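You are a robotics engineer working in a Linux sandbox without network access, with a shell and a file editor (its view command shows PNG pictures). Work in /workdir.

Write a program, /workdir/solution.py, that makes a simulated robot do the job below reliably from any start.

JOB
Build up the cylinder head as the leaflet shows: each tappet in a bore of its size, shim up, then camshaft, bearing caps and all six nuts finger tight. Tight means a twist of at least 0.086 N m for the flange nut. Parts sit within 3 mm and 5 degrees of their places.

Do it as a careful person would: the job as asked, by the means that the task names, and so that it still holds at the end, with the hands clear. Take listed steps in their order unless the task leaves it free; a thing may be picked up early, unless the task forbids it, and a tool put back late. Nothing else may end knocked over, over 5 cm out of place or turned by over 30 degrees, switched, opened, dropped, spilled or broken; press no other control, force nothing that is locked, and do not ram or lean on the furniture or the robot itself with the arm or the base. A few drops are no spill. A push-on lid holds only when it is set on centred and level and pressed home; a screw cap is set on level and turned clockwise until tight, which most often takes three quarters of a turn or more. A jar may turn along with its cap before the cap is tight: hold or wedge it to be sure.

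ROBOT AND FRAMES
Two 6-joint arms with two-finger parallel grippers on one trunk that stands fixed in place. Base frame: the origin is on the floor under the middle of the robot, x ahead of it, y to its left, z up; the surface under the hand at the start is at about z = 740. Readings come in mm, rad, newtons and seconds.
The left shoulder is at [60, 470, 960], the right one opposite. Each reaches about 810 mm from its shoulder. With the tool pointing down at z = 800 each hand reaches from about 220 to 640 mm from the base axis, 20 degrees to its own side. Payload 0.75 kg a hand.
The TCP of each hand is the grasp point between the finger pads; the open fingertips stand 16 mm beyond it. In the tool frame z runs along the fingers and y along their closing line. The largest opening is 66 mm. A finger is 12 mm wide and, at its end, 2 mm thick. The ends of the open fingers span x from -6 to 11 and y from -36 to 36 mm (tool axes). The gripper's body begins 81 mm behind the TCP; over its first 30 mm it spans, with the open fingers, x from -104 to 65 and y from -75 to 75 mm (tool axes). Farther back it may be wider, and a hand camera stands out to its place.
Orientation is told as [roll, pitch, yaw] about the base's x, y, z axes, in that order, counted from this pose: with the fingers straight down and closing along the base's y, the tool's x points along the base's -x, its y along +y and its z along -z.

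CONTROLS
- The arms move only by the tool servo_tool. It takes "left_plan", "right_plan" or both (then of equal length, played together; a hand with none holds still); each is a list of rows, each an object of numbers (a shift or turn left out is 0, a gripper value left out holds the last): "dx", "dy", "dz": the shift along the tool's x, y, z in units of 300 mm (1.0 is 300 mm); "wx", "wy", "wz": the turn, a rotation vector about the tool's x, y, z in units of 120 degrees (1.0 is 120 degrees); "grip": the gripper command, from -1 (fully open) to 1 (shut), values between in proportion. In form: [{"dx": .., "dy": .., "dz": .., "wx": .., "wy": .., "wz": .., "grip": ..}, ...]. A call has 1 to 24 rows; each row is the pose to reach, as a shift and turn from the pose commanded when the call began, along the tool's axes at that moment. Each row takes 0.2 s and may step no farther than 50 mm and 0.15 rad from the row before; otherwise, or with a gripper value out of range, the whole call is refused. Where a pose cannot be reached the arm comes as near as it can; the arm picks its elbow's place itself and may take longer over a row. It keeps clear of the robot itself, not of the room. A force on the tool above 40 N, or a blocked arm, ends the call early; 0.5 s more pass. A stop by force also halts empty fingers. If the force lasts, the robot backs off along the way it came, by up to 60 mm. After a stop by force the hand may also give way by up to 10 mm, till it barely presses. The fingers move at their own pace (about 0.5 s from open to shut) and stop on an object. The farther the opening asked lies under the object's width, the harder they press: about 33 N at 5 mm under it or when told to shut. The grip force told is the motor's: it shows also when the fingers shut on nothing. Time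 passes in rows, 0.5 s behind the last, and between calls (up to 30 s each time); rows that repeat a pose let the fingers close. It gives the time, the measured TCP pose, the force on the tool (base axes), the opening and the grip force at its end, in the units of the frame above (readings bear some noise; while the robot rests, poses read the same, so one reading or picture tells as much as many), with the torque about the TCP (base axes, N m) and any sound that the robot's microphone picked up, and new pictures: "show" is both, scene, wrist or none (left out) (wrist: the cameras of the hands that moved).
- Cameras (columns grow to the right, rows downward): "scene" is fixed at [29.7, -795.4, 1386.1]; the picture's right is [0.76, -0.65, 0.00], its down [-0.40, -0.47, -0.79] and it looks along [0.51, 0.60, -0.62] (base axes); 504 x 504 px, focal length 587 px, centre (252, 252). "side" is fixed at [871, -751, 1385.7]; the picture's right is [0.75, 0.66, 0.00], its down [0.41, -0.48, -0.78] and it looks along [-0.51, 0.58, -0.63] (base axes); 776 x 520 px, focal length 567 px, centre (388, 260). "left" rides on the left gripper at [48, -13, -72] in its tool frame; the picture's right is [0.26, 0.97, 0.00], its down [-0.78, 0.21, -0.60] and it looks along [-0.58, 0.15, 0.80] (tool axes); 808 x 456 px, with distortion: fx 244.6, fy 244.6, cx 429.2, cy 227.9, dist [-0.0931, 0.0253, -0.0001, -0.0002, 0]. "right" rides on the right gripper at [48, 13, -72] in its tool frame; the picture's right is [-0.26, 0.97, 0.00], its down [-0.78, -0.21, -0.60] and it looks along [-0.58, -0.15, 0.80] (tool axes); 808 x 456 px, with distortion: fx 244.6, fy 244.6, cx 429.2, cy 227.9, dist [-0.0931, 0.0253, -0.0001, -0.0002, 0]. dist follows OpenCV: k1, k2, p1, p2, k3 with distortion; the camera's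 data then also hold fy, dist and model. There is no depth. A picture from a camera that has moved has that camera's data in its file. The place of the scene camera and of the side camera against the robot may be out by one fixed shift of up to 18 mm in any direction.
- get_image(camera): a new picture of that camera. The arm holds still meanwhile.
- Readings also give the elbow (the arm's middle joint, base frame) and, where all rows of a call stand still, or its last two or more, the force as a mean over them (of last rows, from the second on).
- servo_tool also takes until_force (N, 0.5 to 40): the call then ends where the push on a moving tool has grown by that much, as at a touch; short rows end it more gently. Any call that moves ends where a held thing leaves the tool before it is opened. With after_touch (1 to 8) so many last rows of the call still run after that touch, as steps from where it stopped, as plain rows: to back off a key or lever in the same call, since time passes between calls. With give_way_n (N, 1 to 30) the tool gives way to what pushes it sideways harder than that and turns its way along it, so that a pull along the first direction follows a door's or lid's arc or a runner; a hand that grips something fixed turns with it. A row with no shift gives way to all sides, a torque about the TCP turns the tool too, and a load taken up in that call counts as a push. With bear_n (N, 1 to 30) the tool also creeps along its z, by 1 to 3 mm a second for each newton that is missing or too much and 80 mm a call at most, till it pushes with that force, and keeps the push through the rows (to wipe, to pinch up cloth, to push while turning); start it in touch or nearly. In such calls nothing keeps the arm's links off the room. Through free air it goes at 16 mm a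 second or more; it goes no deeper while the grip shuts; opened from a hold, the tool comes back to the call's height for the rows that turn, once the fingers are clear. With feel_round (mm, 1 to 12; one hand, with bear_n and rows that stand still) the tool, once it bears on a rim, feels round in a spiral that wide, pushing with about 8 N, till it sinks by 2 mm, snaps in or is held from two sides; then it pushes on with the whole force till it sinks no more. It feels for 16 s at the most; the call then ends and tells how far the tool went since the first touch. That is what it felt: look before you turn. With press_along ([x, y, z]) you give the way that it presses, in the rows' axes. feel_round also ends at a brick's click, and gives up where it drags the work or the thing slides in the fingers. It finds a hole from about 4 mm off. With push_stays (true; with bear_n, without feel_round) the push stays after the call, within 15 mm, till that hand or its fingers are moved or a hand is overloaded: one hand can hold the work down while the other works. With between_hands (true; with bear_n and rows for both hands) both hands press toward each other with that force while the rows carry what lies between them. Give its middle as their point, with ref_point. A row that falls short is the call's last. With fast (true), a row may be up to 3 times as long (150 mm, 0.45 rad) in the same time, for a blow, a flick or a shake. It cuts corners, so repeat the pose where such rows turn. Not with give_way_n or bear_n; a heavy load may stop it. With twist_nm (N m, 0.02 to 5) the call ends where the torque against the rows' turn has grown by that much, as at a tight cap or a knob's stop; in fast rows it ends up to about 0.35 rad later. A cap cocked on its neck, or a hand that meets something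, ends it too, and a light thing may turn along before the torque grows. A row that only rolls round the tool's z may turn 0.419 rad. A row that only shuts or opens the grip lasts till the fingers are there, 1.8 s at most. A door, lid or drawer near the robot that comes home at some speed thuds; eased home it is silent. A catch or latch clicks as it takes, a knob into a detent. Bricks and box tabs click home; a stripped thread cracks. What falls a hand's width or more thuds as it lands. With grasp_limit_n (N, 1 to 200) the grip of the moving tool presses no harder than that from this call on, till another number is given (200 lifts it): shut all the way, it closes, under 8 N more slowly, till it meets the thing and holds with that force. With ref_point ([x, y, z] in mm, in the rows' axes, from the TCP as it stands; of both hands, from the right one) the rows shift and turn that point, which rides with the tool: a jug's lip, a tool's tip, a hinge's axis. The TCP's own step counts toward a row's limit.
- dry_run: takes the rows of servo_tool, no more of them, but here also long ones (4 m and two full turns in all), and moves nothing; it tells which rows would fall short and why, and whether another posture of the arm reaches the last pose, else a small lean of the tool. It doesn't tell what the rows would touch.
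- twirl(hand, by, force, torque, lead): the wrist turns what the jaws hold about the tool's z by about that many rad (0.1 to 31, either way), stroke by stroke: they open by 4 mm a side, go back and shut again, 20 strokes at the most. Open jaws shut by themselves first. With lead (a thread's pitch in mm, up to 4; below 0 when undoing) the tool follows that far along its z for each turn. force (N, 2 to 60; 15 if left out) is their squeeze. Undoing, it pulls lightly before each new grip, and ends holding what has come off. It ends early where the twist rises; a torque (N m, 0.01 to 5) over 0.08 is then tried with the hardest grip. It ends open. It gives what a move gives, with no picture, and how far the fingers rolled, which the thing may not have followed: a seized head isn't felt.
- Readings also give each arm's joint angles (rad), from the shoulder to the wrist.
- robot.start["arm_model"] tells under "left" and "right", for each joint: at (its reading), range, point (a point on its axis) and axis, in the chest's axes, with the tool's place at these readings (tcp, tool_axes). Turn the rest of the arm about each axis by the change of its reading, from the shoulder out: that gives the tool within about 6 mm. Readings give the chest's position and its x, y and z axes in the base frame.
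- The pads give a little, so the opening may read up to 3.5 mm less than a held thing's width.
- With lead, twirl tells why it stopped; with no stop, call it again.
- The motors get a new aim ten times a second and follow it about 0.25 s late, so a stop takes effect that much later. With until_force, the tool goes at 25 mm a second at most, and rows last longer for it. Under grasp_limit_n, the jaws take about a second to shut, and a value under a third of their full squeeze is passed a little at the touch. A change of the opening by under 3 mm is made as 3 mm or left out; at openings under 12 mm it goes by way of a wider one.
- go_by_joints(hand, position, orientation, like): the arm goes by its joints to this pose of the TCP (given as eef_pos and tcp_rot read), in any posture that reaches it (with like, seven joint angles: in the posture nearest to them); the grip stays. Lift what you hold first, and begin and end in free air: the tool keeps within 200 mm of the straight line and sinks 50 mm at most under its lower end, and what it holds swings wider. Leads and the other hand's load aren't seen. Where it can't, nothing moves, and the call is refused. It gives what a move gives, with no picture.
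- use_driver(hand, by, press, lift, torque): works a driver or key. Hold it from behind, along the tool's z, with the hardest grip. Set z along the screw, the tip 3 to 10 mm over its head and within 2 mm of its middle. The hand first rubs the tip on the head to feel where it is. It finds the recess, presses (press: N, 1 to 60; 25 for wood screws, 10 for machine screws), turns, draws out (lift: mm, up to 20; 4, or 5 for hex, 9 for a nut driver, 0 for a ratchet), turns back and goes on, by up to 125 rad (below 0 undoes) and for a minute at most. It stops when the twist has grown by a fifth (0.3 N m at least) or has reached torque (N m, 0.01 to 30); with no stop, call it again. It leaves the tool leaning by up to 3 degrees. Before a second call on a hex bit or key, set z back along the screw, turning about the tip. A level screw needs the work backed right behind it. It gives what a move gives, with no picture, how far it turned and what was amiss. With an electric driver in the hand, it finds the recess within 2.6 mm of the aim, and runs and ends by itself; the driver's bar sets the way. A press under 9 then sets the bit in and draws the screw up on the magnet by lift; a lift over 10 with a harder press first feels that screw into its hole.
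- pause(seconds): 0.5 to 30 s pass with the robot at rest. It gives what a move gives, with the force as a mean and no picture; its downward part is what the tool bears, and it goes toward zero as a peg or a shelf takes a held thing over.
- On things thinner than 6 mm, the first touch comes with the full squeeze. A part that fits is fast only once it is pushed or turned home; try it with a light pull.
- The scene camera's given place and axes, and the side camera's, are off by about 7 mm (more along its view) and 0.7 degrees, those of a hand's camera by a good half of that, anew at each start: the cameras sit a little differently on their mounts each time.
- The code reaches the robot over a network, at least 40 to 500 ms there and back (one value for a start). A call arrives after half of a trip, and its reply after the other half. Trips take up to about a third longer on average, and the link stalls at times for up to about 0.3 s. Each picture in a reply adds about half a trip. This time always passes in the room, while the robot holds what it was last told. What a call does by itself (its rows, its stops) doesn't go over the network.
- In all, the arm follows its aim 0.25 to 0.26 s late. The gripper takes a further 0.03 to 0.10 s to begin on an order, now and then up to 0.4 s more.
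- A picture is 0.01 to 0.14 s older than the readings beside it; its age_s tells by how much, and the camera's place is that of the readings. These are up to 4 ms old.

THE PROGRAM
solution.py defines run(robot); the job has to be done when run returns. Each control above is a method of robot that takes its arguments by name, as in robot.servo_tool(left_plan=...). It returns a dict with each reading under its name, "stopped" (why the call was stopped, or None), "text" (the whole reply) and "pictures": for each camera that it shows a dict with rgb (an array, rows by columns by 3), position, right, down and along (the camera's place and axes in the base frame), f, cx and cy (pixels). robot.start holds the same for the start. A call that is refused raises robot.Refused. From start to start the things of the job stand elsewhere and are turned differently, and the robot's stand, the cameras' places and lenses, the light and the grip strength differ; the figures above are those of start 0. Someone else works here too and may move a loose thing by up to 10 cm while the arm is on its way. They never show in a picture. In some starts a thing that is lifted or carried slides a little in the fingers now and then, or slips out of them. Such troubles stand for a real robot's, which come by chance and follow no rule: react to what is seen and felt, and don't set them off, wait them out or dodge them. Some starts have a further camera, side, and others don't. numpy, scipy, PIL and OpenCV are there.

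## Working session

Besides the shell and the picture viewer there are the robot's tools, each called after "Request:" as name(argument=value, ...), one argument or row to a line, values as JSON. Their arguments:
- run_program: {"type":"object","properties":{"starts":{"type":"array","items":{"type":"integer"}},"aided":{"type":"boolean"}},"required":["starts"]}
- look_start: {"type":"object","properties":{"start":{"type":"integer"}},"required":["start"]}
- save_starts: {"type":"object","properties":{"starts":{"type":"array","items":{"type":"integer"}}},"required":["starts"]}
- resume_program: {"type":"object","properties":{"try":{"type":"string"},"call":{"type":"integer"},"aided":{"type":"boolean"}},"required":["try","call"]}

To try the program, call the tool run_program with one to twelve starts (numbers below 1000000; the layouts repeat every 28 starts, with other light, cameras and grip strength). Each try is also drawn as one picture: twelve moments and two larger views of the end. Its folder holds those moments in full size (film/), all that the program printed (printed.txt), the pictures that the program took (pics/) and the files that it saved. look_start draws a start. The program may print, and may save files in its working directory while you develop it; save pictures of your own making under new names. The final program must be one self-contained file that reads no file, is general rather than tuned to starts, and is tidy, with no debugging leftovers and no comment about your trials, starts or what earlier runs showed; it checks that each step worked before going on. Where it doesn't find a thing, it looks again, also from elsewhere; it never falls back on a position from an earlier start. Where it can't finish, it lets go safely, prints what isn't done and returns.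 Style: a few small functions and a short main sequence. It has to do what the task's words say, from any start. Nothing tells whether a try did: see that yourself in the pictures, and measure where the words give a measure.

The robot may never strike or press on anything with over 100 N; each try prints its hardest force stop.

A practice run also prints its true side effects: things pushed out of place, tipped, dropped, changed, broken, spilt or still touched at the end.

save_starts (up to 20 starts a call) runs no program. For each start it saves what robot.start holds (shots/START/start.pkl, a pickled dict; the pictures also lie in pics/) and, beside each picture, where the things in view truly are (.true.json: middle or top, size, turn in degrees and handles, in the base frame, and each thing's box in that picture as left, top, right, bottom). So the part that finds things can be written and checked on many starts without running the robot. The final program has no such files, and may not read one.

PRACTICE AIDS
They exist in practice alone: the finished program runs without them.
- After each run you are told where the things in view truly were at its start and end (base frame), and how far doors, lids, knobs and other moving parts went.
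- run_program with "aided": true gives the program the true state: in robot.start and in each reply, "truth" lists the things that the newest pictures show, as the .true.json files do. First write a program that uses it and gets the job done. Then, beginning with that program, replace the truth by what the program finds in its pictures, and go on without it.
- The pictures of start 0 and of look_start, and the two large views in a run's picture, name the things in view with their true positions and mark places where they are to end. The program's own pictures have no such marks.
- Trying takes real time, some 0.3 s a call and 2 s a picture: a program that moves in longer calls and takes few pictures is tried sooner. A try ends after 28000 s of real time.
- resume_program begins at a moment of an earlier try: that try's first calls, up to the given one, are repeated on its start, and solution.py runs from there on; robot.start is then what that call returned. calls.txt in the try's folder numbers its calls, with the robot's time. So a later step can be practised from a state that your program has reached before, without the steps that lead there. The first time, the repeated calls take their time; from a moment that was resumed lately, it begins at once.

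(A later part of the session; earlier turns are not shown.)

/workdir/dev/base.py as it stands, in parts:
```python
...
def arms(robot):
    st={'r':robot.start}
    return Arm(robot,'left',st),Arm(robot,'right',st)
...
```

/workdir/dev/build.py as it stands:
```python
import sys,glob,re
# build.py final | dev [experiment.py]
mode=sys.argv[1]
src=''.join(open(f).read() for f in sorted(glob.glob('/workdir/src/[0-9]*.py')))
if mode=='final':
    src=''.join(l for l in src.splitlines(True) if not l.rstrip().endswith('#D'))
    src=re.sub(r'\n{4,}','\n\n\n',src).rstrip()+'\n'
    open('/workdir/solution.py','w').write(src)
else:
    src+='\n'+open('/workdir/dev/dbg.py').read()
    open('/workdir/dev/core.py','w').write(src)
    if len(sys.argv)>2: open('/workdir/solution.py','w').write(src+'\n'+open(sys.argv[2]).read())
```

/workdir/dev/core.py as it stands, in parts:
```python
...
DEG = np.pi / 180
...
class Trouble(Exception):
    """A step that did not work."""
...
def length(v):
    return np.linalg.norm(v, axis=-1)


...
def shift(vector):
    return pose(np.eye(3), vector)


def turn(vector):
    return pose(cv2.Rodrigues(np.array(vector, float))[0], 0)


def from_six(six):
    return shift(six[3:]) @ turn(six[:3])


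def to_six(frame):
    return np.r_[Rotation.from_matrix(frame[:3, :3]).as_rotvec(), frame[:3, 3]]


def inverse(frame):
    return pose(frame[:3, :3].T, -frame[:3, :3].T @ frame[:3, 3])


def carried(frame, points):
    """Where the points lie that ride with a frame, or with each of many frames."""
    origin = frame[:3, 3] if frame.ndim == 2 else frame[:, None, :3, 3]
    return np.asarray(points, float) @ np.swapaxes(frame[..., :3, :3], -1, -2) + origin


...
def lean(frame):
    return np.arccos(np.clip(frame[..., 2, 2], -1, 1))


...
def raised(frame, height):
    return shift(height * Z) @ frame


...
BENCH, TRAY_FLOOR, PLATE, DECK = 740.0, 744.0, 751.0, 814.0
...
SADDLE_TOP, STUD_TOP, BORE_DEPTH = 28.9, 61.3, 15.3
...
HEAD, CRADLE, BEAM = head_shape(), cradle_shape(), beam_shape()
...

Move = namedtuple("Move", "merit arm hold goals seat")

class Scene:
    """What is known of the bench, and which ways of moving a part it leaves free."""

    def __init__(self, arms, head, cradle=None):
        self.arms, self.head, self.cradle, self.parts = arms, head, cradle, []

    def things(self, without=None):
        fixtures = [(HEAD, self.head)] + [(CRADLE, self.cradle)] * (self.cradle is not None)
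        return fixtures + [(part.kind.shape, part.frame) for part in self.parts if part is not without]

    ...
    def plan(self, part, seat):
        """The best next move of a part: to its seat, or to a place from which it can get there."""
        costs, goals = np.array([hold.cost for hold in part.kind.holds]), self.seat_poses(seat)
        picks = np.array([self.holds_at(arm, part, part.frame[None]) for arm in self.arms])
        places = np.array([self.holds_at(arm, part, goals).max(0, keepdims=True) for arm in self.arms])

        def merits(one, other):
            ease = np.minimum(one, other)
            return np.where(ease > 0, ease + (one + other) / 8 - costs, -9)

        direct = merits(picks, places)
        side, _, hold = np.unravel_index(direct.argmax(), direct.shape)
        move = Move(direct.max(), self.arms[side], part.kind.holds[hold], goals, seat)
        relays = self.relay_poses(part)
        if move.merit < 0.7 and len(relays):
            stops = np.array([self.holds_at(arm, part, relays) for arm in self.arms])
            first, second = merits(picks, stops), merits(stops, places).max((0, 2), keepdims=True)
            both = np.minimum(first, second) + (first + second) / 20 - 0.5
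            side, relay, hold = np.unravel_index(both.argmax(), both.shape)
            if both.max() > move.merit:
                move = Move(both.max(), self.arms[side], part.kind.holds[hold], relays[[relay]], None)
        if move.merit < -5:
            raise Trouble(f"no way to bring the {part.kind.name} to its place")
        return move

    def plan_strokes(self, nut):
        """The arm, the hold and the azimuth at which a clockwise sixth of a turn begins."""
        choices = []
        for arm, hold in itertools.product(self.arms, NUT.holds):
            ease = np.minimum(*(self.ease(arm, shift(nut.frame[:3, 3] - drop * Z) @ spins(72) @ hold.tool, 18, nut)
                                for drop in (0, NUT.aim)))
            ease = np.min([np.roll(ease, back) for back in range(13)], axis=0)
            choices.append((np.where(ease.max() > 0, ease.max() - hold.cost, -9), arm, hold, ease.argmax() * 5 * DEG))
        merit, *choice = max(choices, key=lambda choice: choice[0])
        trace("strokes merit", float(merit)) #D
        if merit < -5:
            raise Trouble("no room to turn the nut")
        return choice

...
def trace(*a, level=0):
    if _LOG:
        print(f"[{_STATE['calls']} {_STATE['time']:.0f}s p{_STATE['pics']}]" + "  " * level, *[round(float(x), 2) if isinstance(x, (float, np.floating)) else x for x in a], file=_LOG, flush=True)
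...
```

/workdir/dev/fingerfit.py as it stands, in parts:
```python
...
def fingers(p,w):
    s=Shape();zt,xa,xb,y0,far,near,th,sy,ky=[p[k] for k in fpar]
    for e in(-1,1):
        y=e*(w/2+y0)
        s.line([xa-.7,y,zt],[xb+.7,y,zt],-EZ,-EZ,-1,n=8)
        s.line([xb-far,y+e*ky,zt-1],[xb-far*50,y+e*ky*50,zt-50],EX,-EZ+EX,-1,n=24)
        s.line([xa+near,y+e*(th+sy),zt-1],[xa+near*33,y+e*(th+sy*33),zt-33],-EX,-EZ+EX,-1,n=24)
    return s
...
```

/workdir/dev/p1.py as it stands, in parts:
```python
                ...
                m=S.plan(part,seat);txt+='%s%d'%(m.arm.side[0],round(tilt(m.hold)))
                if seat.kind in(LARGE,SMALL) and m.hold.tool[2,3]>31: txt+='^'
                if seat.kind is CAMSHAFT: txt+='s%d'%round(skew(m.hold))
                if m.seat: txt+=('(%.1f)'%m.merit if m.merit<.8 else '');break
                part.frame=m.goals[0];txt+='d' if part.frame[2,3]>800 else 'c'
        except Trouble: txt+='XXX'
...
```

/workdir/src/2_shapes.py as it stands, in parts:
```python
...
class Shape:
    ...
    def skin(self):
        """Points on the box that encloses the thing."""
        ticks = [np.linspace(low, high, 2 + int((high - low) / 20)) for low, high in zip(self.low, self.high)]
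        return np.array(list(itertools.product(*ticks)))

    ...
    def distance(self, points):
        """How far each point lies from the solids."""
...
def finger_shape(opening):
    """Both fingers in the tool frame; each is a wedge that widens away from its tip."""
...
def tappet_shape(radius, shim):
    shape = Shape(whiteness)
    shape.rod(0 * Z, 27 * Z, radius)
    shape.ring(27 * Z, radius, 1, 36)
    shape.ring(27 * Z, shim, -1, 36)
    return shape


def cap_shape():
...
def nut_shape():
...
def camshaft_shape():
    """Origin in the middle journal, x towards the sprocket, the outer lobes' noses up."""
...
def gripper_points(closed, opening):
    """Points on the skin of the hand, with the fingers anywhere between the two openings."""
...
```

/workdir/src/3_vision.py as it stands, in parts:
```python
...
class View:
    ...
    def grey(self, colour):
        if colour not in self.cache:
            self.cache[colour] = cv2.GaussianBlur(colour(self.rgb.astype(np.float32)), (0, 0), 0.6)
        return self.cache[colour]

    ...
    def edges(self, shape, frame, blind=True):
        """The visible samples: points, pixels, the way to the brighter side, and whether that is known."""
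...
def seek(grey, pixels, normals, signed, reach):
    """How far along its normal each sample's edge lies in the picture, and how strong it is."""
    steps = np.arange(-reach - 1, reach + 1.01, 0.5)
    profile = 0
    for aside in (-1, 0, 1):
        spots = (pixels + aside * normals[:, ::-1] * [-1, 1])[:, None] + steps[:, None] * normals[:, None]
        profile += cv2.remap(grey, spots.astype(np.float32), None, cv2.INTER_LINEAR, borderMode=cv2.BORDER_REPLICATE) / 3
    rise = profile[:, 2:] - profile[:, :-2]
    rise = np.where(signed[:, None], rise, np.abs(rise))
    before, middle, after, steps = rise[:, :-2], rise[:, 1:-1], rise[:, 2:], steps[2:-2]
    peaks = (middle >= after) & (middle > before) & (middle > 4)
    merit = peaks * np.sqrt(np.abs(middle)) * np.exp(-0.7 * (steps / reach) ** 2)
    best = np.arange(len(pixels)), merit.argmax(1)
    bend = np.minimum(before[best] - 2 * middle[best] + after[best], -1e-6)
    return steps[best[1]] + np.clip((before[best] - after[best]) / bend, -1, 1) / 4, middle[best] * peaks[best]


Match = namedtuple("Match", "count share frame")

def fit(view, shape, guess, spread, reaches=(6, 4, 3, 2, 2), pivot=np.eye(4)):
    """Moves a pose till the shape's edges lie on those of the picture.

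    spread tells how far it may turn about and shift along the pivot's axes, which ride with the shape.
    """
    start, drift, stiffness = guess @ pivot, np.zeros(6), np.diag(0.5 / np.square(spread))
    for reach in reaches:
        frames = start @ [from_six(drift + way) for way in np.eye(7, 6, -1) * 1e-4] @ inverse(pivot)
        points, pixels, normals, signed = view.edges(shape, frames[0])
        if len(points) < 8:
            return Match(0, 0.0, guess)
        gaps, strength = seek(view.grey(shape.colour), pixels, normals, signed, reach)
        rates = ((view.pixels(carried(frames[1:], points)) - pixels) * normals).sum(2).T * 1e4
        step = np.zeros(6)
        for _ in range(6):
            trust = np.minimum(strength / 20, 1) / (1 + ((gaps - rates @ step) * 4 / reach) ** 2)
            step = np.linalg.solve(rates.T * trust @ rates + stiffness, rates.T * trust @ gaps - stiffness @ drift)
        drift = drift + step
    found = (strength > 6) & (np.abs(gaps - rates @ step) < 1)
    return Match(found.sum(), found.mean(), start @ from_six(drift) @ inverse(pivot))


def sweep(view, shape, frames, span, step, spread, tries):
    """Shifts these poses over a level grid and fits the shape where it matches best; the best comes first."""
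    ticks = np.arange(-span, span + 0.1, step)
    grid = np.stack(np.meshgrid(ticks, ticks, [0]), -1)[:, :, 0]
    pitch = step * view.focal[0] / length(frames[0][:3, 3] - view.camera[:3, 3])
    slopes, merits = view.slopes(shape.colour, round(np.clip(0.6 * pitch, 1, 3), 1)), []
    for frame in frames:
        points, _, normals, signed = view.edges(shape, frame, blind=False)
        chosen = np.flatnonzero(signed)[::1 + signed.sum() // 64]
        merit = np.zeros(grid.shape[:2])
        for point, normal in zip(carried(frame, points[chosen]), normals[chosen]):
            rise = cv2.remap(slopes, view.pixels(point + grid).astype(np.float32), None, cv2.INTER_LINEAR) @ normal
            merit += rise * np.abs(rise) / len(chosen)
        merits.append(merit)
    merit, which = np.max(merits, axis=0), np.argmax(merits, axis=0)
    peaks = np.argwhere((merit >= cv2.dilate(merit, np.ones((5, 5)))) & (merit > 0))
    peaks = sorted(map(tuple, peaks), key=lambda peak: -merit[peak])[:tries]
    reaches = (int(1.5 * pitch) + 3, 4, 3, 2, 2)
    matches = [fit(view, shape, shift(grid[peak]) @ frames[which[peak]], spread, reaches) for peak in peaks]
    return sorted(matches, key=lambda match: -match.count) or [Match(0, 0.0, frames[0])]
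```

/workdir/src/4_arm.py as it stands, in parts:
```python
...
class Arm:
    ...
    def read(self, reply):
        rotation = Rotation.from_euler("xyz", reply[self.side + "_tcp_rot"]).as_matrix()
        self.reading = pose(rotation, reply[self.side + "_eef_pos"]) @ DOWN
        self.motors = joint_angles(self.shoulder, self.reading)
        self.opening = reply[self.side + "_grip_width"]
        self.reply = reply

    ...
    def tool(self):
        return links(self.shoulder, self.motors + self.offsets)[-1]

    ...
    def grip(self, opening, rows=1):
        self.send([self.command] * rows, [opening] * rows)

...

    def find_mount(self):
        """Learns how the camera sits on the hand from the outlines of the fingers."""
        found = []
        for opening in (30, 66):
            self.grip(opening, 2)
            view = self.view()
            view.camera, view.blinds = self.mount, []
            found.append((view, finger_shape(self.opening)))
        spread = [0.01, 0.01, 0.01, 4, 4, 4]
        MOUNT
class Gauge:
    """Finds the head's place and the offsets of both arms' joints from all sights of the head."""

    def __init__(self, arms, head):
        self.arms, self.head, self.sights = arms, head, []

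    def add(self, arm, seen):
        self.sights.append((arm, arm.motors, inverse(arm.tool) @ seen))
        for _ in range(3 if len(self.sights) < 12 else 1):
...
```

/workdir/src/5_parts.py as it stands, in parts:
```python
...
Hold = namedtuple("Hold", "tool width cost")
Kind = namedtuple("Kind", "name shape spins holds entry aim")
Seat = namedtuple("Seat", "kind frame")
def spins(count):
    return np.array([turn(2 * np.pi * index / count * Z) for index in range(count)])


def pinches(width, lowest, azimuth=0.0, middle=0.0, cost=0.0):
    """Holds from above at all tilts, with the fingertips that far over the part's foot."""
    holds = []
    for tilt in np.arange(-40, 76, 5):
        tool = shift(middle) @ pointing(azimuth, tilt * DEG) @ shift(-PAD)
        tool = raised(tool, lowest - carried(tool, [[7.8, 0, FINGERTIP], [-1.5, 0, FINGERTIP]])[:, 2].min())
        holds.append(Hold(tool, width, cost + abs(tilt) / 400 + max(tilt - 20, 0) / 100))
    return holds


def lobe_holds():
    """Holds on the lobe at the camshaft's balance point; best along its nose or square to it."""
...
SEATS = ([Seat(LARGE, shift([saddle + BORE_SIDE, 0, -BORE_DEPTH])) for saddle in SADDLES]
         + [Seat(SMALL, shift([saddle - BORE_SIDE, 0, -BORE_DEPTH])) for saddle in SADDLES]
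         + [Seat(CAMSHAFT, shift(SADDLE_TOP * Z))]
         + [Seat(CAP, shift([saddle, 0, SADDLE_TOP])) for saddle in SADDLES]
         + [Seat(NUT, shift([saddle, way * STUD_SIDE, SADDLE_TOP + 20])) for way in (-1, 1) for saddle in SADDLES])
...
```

```bash
cd /workdir && python3 - <<'E'
p='src/3_vision.py';s=open(p).read()
a=s.index('def fit(');b=s.index('def sweep(')
s=s[:a]+'''def fit(sights, guess, spread, reaches=(6, 4, 3, 2, 2), pivot=np.eye(4)):
    """Moves a pose till the edges lie on those of the pictures; sights are pairs (view, shape).

    spread tells how far it may turn about and shift along the pivot's axes, which ride with the shape.
    """
    start, drift, stiffness = guess @ pivot, np.zeros(6), np.diag(0.5 / np.square(spread))
    for reach in reaches:
        frames = start @ [from_six(drift + way) for way in np.eye(7, 6, -1) * 1e-4] @ inverse(pivot)
        rows = []
        for view, shape in sights:
            points, pixels, normals, signed = view.edges(shape, frames[0])
            if len(points) < 8:
                return Match(0, 0.0, guess)
            rates = ((view.pixels(carried(frames[1:], points)) - pixels) * normals).sum(2) * 1e4
            rows.append(np.r_[seek(view.grey(shape.colour), pixels, normals, signed, reach), rates])
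        (gaps, strength), rates = np.split(np.hstack(rows), [2])
        step = np.zeros(6)
        for _ in range(6):
            trusted = rates * np.minimum(strength / 20, 1) / (1 + ((gaps - step @ rates) * 4 / reach) ** 2)
            step = np.linalg.solve(trusted @ rates.T + stiffness, trusted @ gaps - stiffness @ drift)
        drift = drift + step
    found = (strength > 6) & (np.abs(gaps - step @ rates) < 1)
    return Match(found.sum(), found.mean(), start @ from_six(drift) @ inverse(pivot))


'''+s[b:]
s=s.replace("fit(view, shape, shift(grid[peak])","fit([(view, shape)], shift(grid[peak])")
s=s.replace('''    return sorted(matches, key=lambda match: -match.count) or [Match(0, 0.0, frames[0])]
''','''    return sorted(matches, key=lambda match: -match.count) or [Match(0, 0.0, frames[0])]


def best(matches):
    return max(matches, key=lambda match: match.count)
''')
s=s.replace("    best = np.arange(len(pixels)), merit.argmax(1)","    top = np.arange(len(pixels)), merit.argmax(1)").replace("[best]","[top]").replace("best[1]","top[1]")
open(p,'w').write(s)

p='src/4_arm.py';s=open(p).read()
a=s.index('    def find_mount');b=s.index('class Gauge')
s=s[:a]+'''    def find_mount(self):
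        """Learns how the camera sits on the hand from the outlines of the fingers."""
        sights = []
        for opening in (30, 66):
            self.grip(opening, 2)
            view = self.view()
            view.camera, view.blinds = self.mount, []
            sights.append((view, finger_shape(self.opening)))
        match = best(fit(sights, shift(offset), [0.01, 0.01, 0.01, 4, 4, 4], (16, 8, 4, 2, 2))
                     for offset in 4 * np.r_[np.eye(3), -np.eye(3)])
        trace("mount", self.side, to_six(match.frame), match[:2]) #D
        self.mount = inverse(match.frame) @ self.mount


'''+s[b:]
open(p,'w').write(s)

p='src/5_parts.py';s=open(p).read()
a=s.index('LARGE = ');b=s.index('SEATS = ')
s=s[:a]+'''def tappet(name, radius, shim):
    holds = pinches(2 * radius, 16) + pinches(2 * radius, 20, cost=0.3)
    return Kind(name, tappet_shape(radius, shim), spins(72), holds, BORE_DEPTH, 9, 3.5)


LARGE, SMALL = tappet("large tappet", 16.25, 13.75), tappet("small tappet", 14, 11.2)
CAMSHAFT = Kind("camshaft", camshaft_shape(), spins(1), lobe_holds(), 14, 1.5, 3)
CAP = Kind("bearing cap", cap_shape(), spins(2),
           sum((pinches(15.8, 10, np.pi / 2, -back * Y, back / 200) for back in (0, 12, 24)), []), 32.4, 2, 26)
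NUT = Kind("flange nut", nut_shape(), spins(6), pinches(13.3, 3.2), 12.4, 7, 2.5)
KINDS = LARGE, SMALL, CAMSHAFT, CAP, NUT

'''+s[b:]
s=s.replace('"name shape spins holds entry aim"','"name shape spins holds entry aim leeway"')
s=s.replace("np.arange(-40, 76, 5)","np.arange(-40, 71, 5)")
open(p,'w').write(s)
E
cat > src/6_plan.py <<'E'

# ---------------------------------------------------------------- planning

Move = namedtuple("Move", "merit arm hold goals seat")
NEVER = -99.0


class Scene:
    """What is known of the bench, and which ways of moving a part it leaves free."""

    def __init__(self, arms, head):
        self.arms, self.head, self.cradle, self.parts = arms, head, None, []

    def things(self, without=None):
        fixtures = [(HEAD, self.head), (BEAM, np.eye(4))] + [(CRADLE, self.cradle)] * (self.cradle is not None)
        return fixtures + [(part.kind.shape, part.frame) for part in self.parts if part is not without]

    def missing(self, kind):
        return sum(seat.kind is kind for seat in SEATS) - sum(part.kind is kind for part in self.parts)

    def clearance(self, tools, points, without, enough):
        """For each pose, how near these points of the tool come to anything."""
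        spots = carried(tools, points)
        gaps = np.minimum(spots[..., 2] - BENCH + 1 - np.clip(-points[:, 2] / 8, 0, 12), enough).ravel()
        spots = spots.reshape(-1, 3)
        for shape, frame in self.things(without):
            corners, near = carried(frame, shape.skin()), np.arange(len(spots))
            for axis in (2, 1, 0):
                low, high, values = corners[:, axis].min(), corners[:, axis].max(), spots[near, axis]
                near = near[(values > low - enough) & (values < high + enough)]
            if len(near):
                gaps[near] = np.minimum(gaps[near], shape.distance(carried(inverse(frame), spots[near])))
        return gaps.reshape(len(tools), -1).min(1)

    def widest(self, tool, width, part):
        """How far the fingers may open round a part."""
        return next((opening for opening in np.minimum(width + np.array([16, 12, 8]), 66)
                     if self.clearance(tool[None], gripper_points(width, opening), part, 3)[0] > 1.5), width + 5)

    def ease(self, arm, tools, width, part):
        """How well the arm can hold something that wide in each pose; about 1 is well."""
        room = np.minimum(arm.room(tools), arm.room(raised(tools, 40)))
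        ease, fits = np.zeros(len(tools)), room > 0
        if fits.any():
            gap = self.clearance(tools[fits], gripper_points(width, width + 5), part, 2.8)
            ease[fits] = np.minimum(room[fits] / 0.15, (gap - 0.3) / 2.5)
        return np.where(ease > 0, ease + np.minimum(room, 0.6) / 8, NEVER)

    def holds_at(self, arm, part, frames):
        """The ease of every hold on the part, were it in each of these poses and spun the best way."""
        poses = (frames[:, None] @ part.kind.spins).reshape(-1, 4, 4)
        return np.transpose([self.ease(arm, poses @ hold.tool, hold.width, part).reshape(len(frames), -1).max(1)
                             for hold in part.kind.holds])

    def goals(self, seat, cramped):
        """The poses in which a part may be let go at its seat, each with a cost."""
        frame = raised(self.head @ seat.frame, seat.kind.aim)
        if seat.kind is CAMSHAFT:
            return [(frame @ turn(roll * DEG * X), abs(roll) / 120) for roll in (0, 120, -120)]
        if seat.kind is NUT:
            return [(frame @ spin, 0) for spin in spins(36)[:6]]
        leaning = itertools.product((7, 14, 21), (-45, 0, 45)) if cramped and seat.kind is not CAP else ()
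        mouth = shift(frame[:3, 3] + (BORE_DEPTH + 2 - seat.kind.aim) * Z)
        return [(frame, 0)] + [(mouth @ turn(azimuth * DEG * Z) @ turn(-tilt * DEG * Y) @ shift(-4 * Z), 0.3 + tilt / 30)
                               for tilt, azimuth in leaning]

    def relays(self, part):
        """Poses in which a part can be put down, to be taken again in another way."""
        frames = []
        if part.kind in (LARGE, SMALL, NUT):
            frames += [self.head @ shift([along, side, 0]) for along in (-126, -46, 46, 126) for side in (-33, 33)]
        if part.kind in (CAP, NUT) and self.cradle is not None:
            frames += [self.cradle @ shift(along * X) for along in (-46, -23, 0)]
        others = [other.frame[:3, 3] for other in self.parts if other is not part and not other.seated]
        frames = [frame for frame in frames if all(length(frame[:3, 3] - other) > 45 for other in others)]
        yaws = spins(36)[:max(36 // len(part.kind.spins), 1)]
        return np.reshape([frame @ yaw for frame in frames for yaw in yaws], (-1, 4, 4))

    def plan(self, part, seat):
        """The best next move of a part: to its seat, or to a place from which it can get there."""
        costs = np.array([hold.cost for hold in part.kind.holds])
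        picks = np.array([self.holds_at(arm, part, part.frame[None]) for arm in self.arms])
        for cramped in (False, True):
            goals = self.goals(seat, cramped)
            frames, extras = map(np.array, zip(*goals))
            places = np.array([(self.holds_at(arm, part, frames) - extras[:, None]).max(0, keepdims=True)
                               for arm in self.arms])
            if (places - costs).max() > 0.3:
                break

        def merits(one, other):
            return np.minimum(one, other) + (one + other) / 8 - costs

        direct = merits(picks, places)
        side, _, hold = np.unravel_index(direct.argmax(), direct.shape)
        move = Move(direct.max(), self.arms[side], part.kind.holds[hold], goals, seat)
        relays = self.relays(part)
        if move.merit < 0.7 and len(relays):
            stops = np.array([self.holds_at(arm, part, relays) for arm in self.arms])
            first, second = merits(picks, stops), merits(stops, places).max((0, 2), keepdims=True)
            both = np.minimum(first, second) + (first + second) / 20 - 0.5
            side, relay, hold = np.unravel_index(both.argmax(), both.shape)
            if both.max() > move.merit:
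                move = Move(both.max(), self.arms[side], part.kind.holds[hold], [(relays[relay], 0)], None)
        if move.merit < NEVER / 2:
            raise Trouble(f"no way to bring the {part.kind.name} to its place")
        return move

    def choose_pose(self, arm, part, goals, grasp, width):
        """Of these poses of a part and their spins, the best for an arm that holds it so."""
        poses = np.concatenate([frame @ part.kind.spins for frame, _ in goals])
        merits = self.ease(arm, poses @ grasp, width, part) - np.repeat([cost for _, cost in goals], len(part.kind.spins))
        if merits.max() < NEVER / 2:
            raise Trouble(f"no room for the hand with the {part.kind.name}")
        return poses[merits.argmax()]

    def plan_strokes(self, nut):
        """The arm, the hold and the azimuth at which a clockwise sixth of a turn begins."""
        choices = []
        for arm, hold in itertools.product(self.arms, NUT.holds):
            ease = np.minimum(*(self.ease(arm, shift(nut.frame[:3, 3] - drop * Z) @ spins(72) @ hold.tool, 18, nut)
                                for drop in (0, NUT.aim)))
            ease = np.min([np.roll(ease, back) for back in range(13)], axis=0)
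            choices.append((ease.max() - hold.cost, arm, hold, ease.argmax() * 5 * DEG))
        merit, *choice = max(choices, key=lambda choice: choice[0])
        trace("strokes merit", float(merit)) #D
        if merit < NEVER / 2:
            raise Trouble("no room to turn the nut")
        return choice
E
python3 - <<'E'
p='/workdir/dev/p1.py';s=open(p).read()
s=s.replace("part.frame=m.goals[0];","part.frame=m.goals[0][0];")
s=s.replace("m.hold.tool[2,3]>31","m.hold.cost>=.3 and any(m.hold is h for h in seat.kind.holds[23:])")
s=s.replace("if m.seat: txt+=","if m.seat and seat.kind in (LARGE,SMALL):\n                    l=np.degrees(lean(S.choose_pose(m.arm,part,m.goals,m.hold.tool,m.hold.width)));txt+='/%d'%round(l) if l>1 else ''\n                if m.seat: txt+=")
open(p,'w').write(s)
E
python3 dev/build.py dev; cd dev; export OMP_NUM_THREADS=1 OPENBLAS_NUM_THREADS=1 N=16; (timeout 570 python3 p1.py 11 14 23 12 25 27 21 16 6 18 3 > ../tmp/pa.txt &  timeout 570 python3 p1.py 19 9 1 4 17 24 7 8 13 > ../tmp/pb.txt; wait); cat ../tmp/pa.txt ../tmp/pb.txt
```

```text
11 [ 600. -110.] l55dr20/14(0.4) l55dr25/14(0.3) l-40 l-30dr-40^ l-30dr-40^ l-30dr-40^ r10s20 r10 r20 r55(0.7) r20R20 r-30R35 r45R50 r10R10 r20R20 r-35R40 40s
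14 [ 600. -110.] l55dr20/14(0.4) l55dr25/14(0.3) l-40 l-30dr-40^ l-30dr-40^ l-35dr-40^ r10s20 r10 r-30 r0cr45 r20R20 r-30R35 r45R50 r10R10 r20R20 r-35R40 41s
23 [600. -61.] l-35dr-30/21(0.1) l50(0.3) l-30 l-35dr-30 l-35dr-30 l-35dr45 r10s30(0.2) r20 r55(0.7) r-5cl40 r-30R25 r-40R45 r55(0.8)L50 r20R20 r-30R30 r45L35 35s
12 [600. -10.] l50dr25/14(0.3) l-40 l-25 l-25dr-40 l-25dr-40 l30/14(0.2) l15s30(0.0) r25 r50(0.7) r-40cl25 r-35R35 r45R55 r0cl-35L40 r20R25 r-40R40 r55(0.8)L25 32s
25 [600. -11.] l50dr25/14(0.3) l-40 l-25 l-25dr-40 l-25dr-40 l30/14(0.2) l15s30(0.0) r25 r50(0.7) r-25cl25 r-35R35 r45R55 r0cl-35L40 r20R25 r-40R40 r55(0.8)L25 32s
27 [599.  -9.] l50dr25/14(0.3) l-40 l-25 l-25dr-40 l-25dr-40 l30/14(0.2) l15s30(0.0) r25 r15cr50(0.7) r15cl25 r-35R35 r45R55 r5cl-35L40 r20R25 r-35R40 r55(0.8)L25 34s
21 [600.  40.] l-40/7(0.5) l-30 l-20 l-35dr-30 l-35dr45(0.7) l20/14(0.4) l15s20 r50(0.8) r-5cl40 r-15cl15 r-40R45 r55(0.8)L50 r10cl-25L30 r-35R35 r45L35 r10cl-15L20 30s
16 [ 550. -110.] l-35dr-10 l-40/7(0.5) l-30 l20dr-30 l20dr-30 l20dr-30 r0s20 r10 r10 r0cr30 r-10R10 r20R20 r-35R40 r0R0 r15R15 r-30R30 38s
6 [550. -60.] l60dr0/7(0.7) l-40 l-20 l-25dr-20 l-25dr-20 l-35dr-30 r10s20 r10 r-25 r55(0.7) r15R20 r-30R30 r-40L35 r10R5 r20R20 r-35L25 41s
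18 [550. -12.] l-40/7(0.6) l-25 l-10 l20dr-30 l20dr-30 l20dr-40 l15s20 r15 r55(0.7) r-10cl20 r20R20 r-35R40 r55(0.8)L25 r15R15 r-30R30 r45L20 34s
3 [ 500. -111.] l-10dr-20 l-40 l-20 l-10dr20 l-10dr20 l-10dr20 r0s20 r10 r10 r20 r-10R0 r15R15 r-25R25 r-5R0 r0R0 r20R20 39s
19 [451. -63.] l40 l-20 l-5 l-10dr-5 l-10dr-5 l10 r10s-10(0.4) r10 r10 r-10cl5 r-5R0 r10R10 r-30L20 r0R0 r0R0 r20L10 39s
9 [ 450. -110.] l-5dr-10 l-30 l-10 l-5dr-10 l0dr-10 l0dr-10 r0s-10 r5 r-15 r5 r-20R0 r-15R0 r-20R20 r-15R0 r-15R0 r10R10 46s
1 [ 400. -110.] l45 l-20 l-5 l0dr-5 l0dr-5 l0dr-5 r-175s120(0.2) r5 r-15 r0 r-20R0 r-15R0 r-10R10 r-15R0 r-15R0 r-10R0 45s
4 [451. -10.] l-25 l-10 l-5 l0dr15 l0dr15 l5 r0s20 r10 r10 r0cl0 r-10R5 r20R20 r-40L10 r-5R0 r15R15 r-30L0 38s
17 [500. -10.] l-40 l-15 l-5 l10dr-20 l10dr-20 l10 l5s20 r10 r-30 r0cl5 r-15R15 r-30R30 r45L20 r-5R5 r20R20 r-40L10 32s
24 [ 450. -160.] l15dr-5 r-40 l-20 l15dr-5 l15dr-5 l15dr-5 r0s-10 r5 r-15 r0 r-10R0 r-10R0 r10R10 r-10R0 r-5R0 r-5R0 47s
7 [500.  41.] l-25 l-10 l-5 l15dr15 l15dr-25 l5 l0s20 r15 r0cl20 r-5cl0 r20R20 r-40L20 r55(0.7)L10 r15R15 r-30L15 r50L0 34s
8 [550. -60.] l60dr0/7(0.7) l-40 l-20 l-25dr-20 l-25dr-20 l-25dr-30 r10s20 r10 r20 r55(0.7) r15R20 r-30R30 r-40L35 r10R5 r20R20 r-35L25 41s
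13 [550. -60.] l60dr0/7(0.7) l-40 l-20 l-25dr-20 l-25dr-20 l-25dr-30 r10s20 r10 r-25 r55(0.7) r15R20 r-30R30 r-40L35 r10R5 r20R20 r-35L25 40s
```

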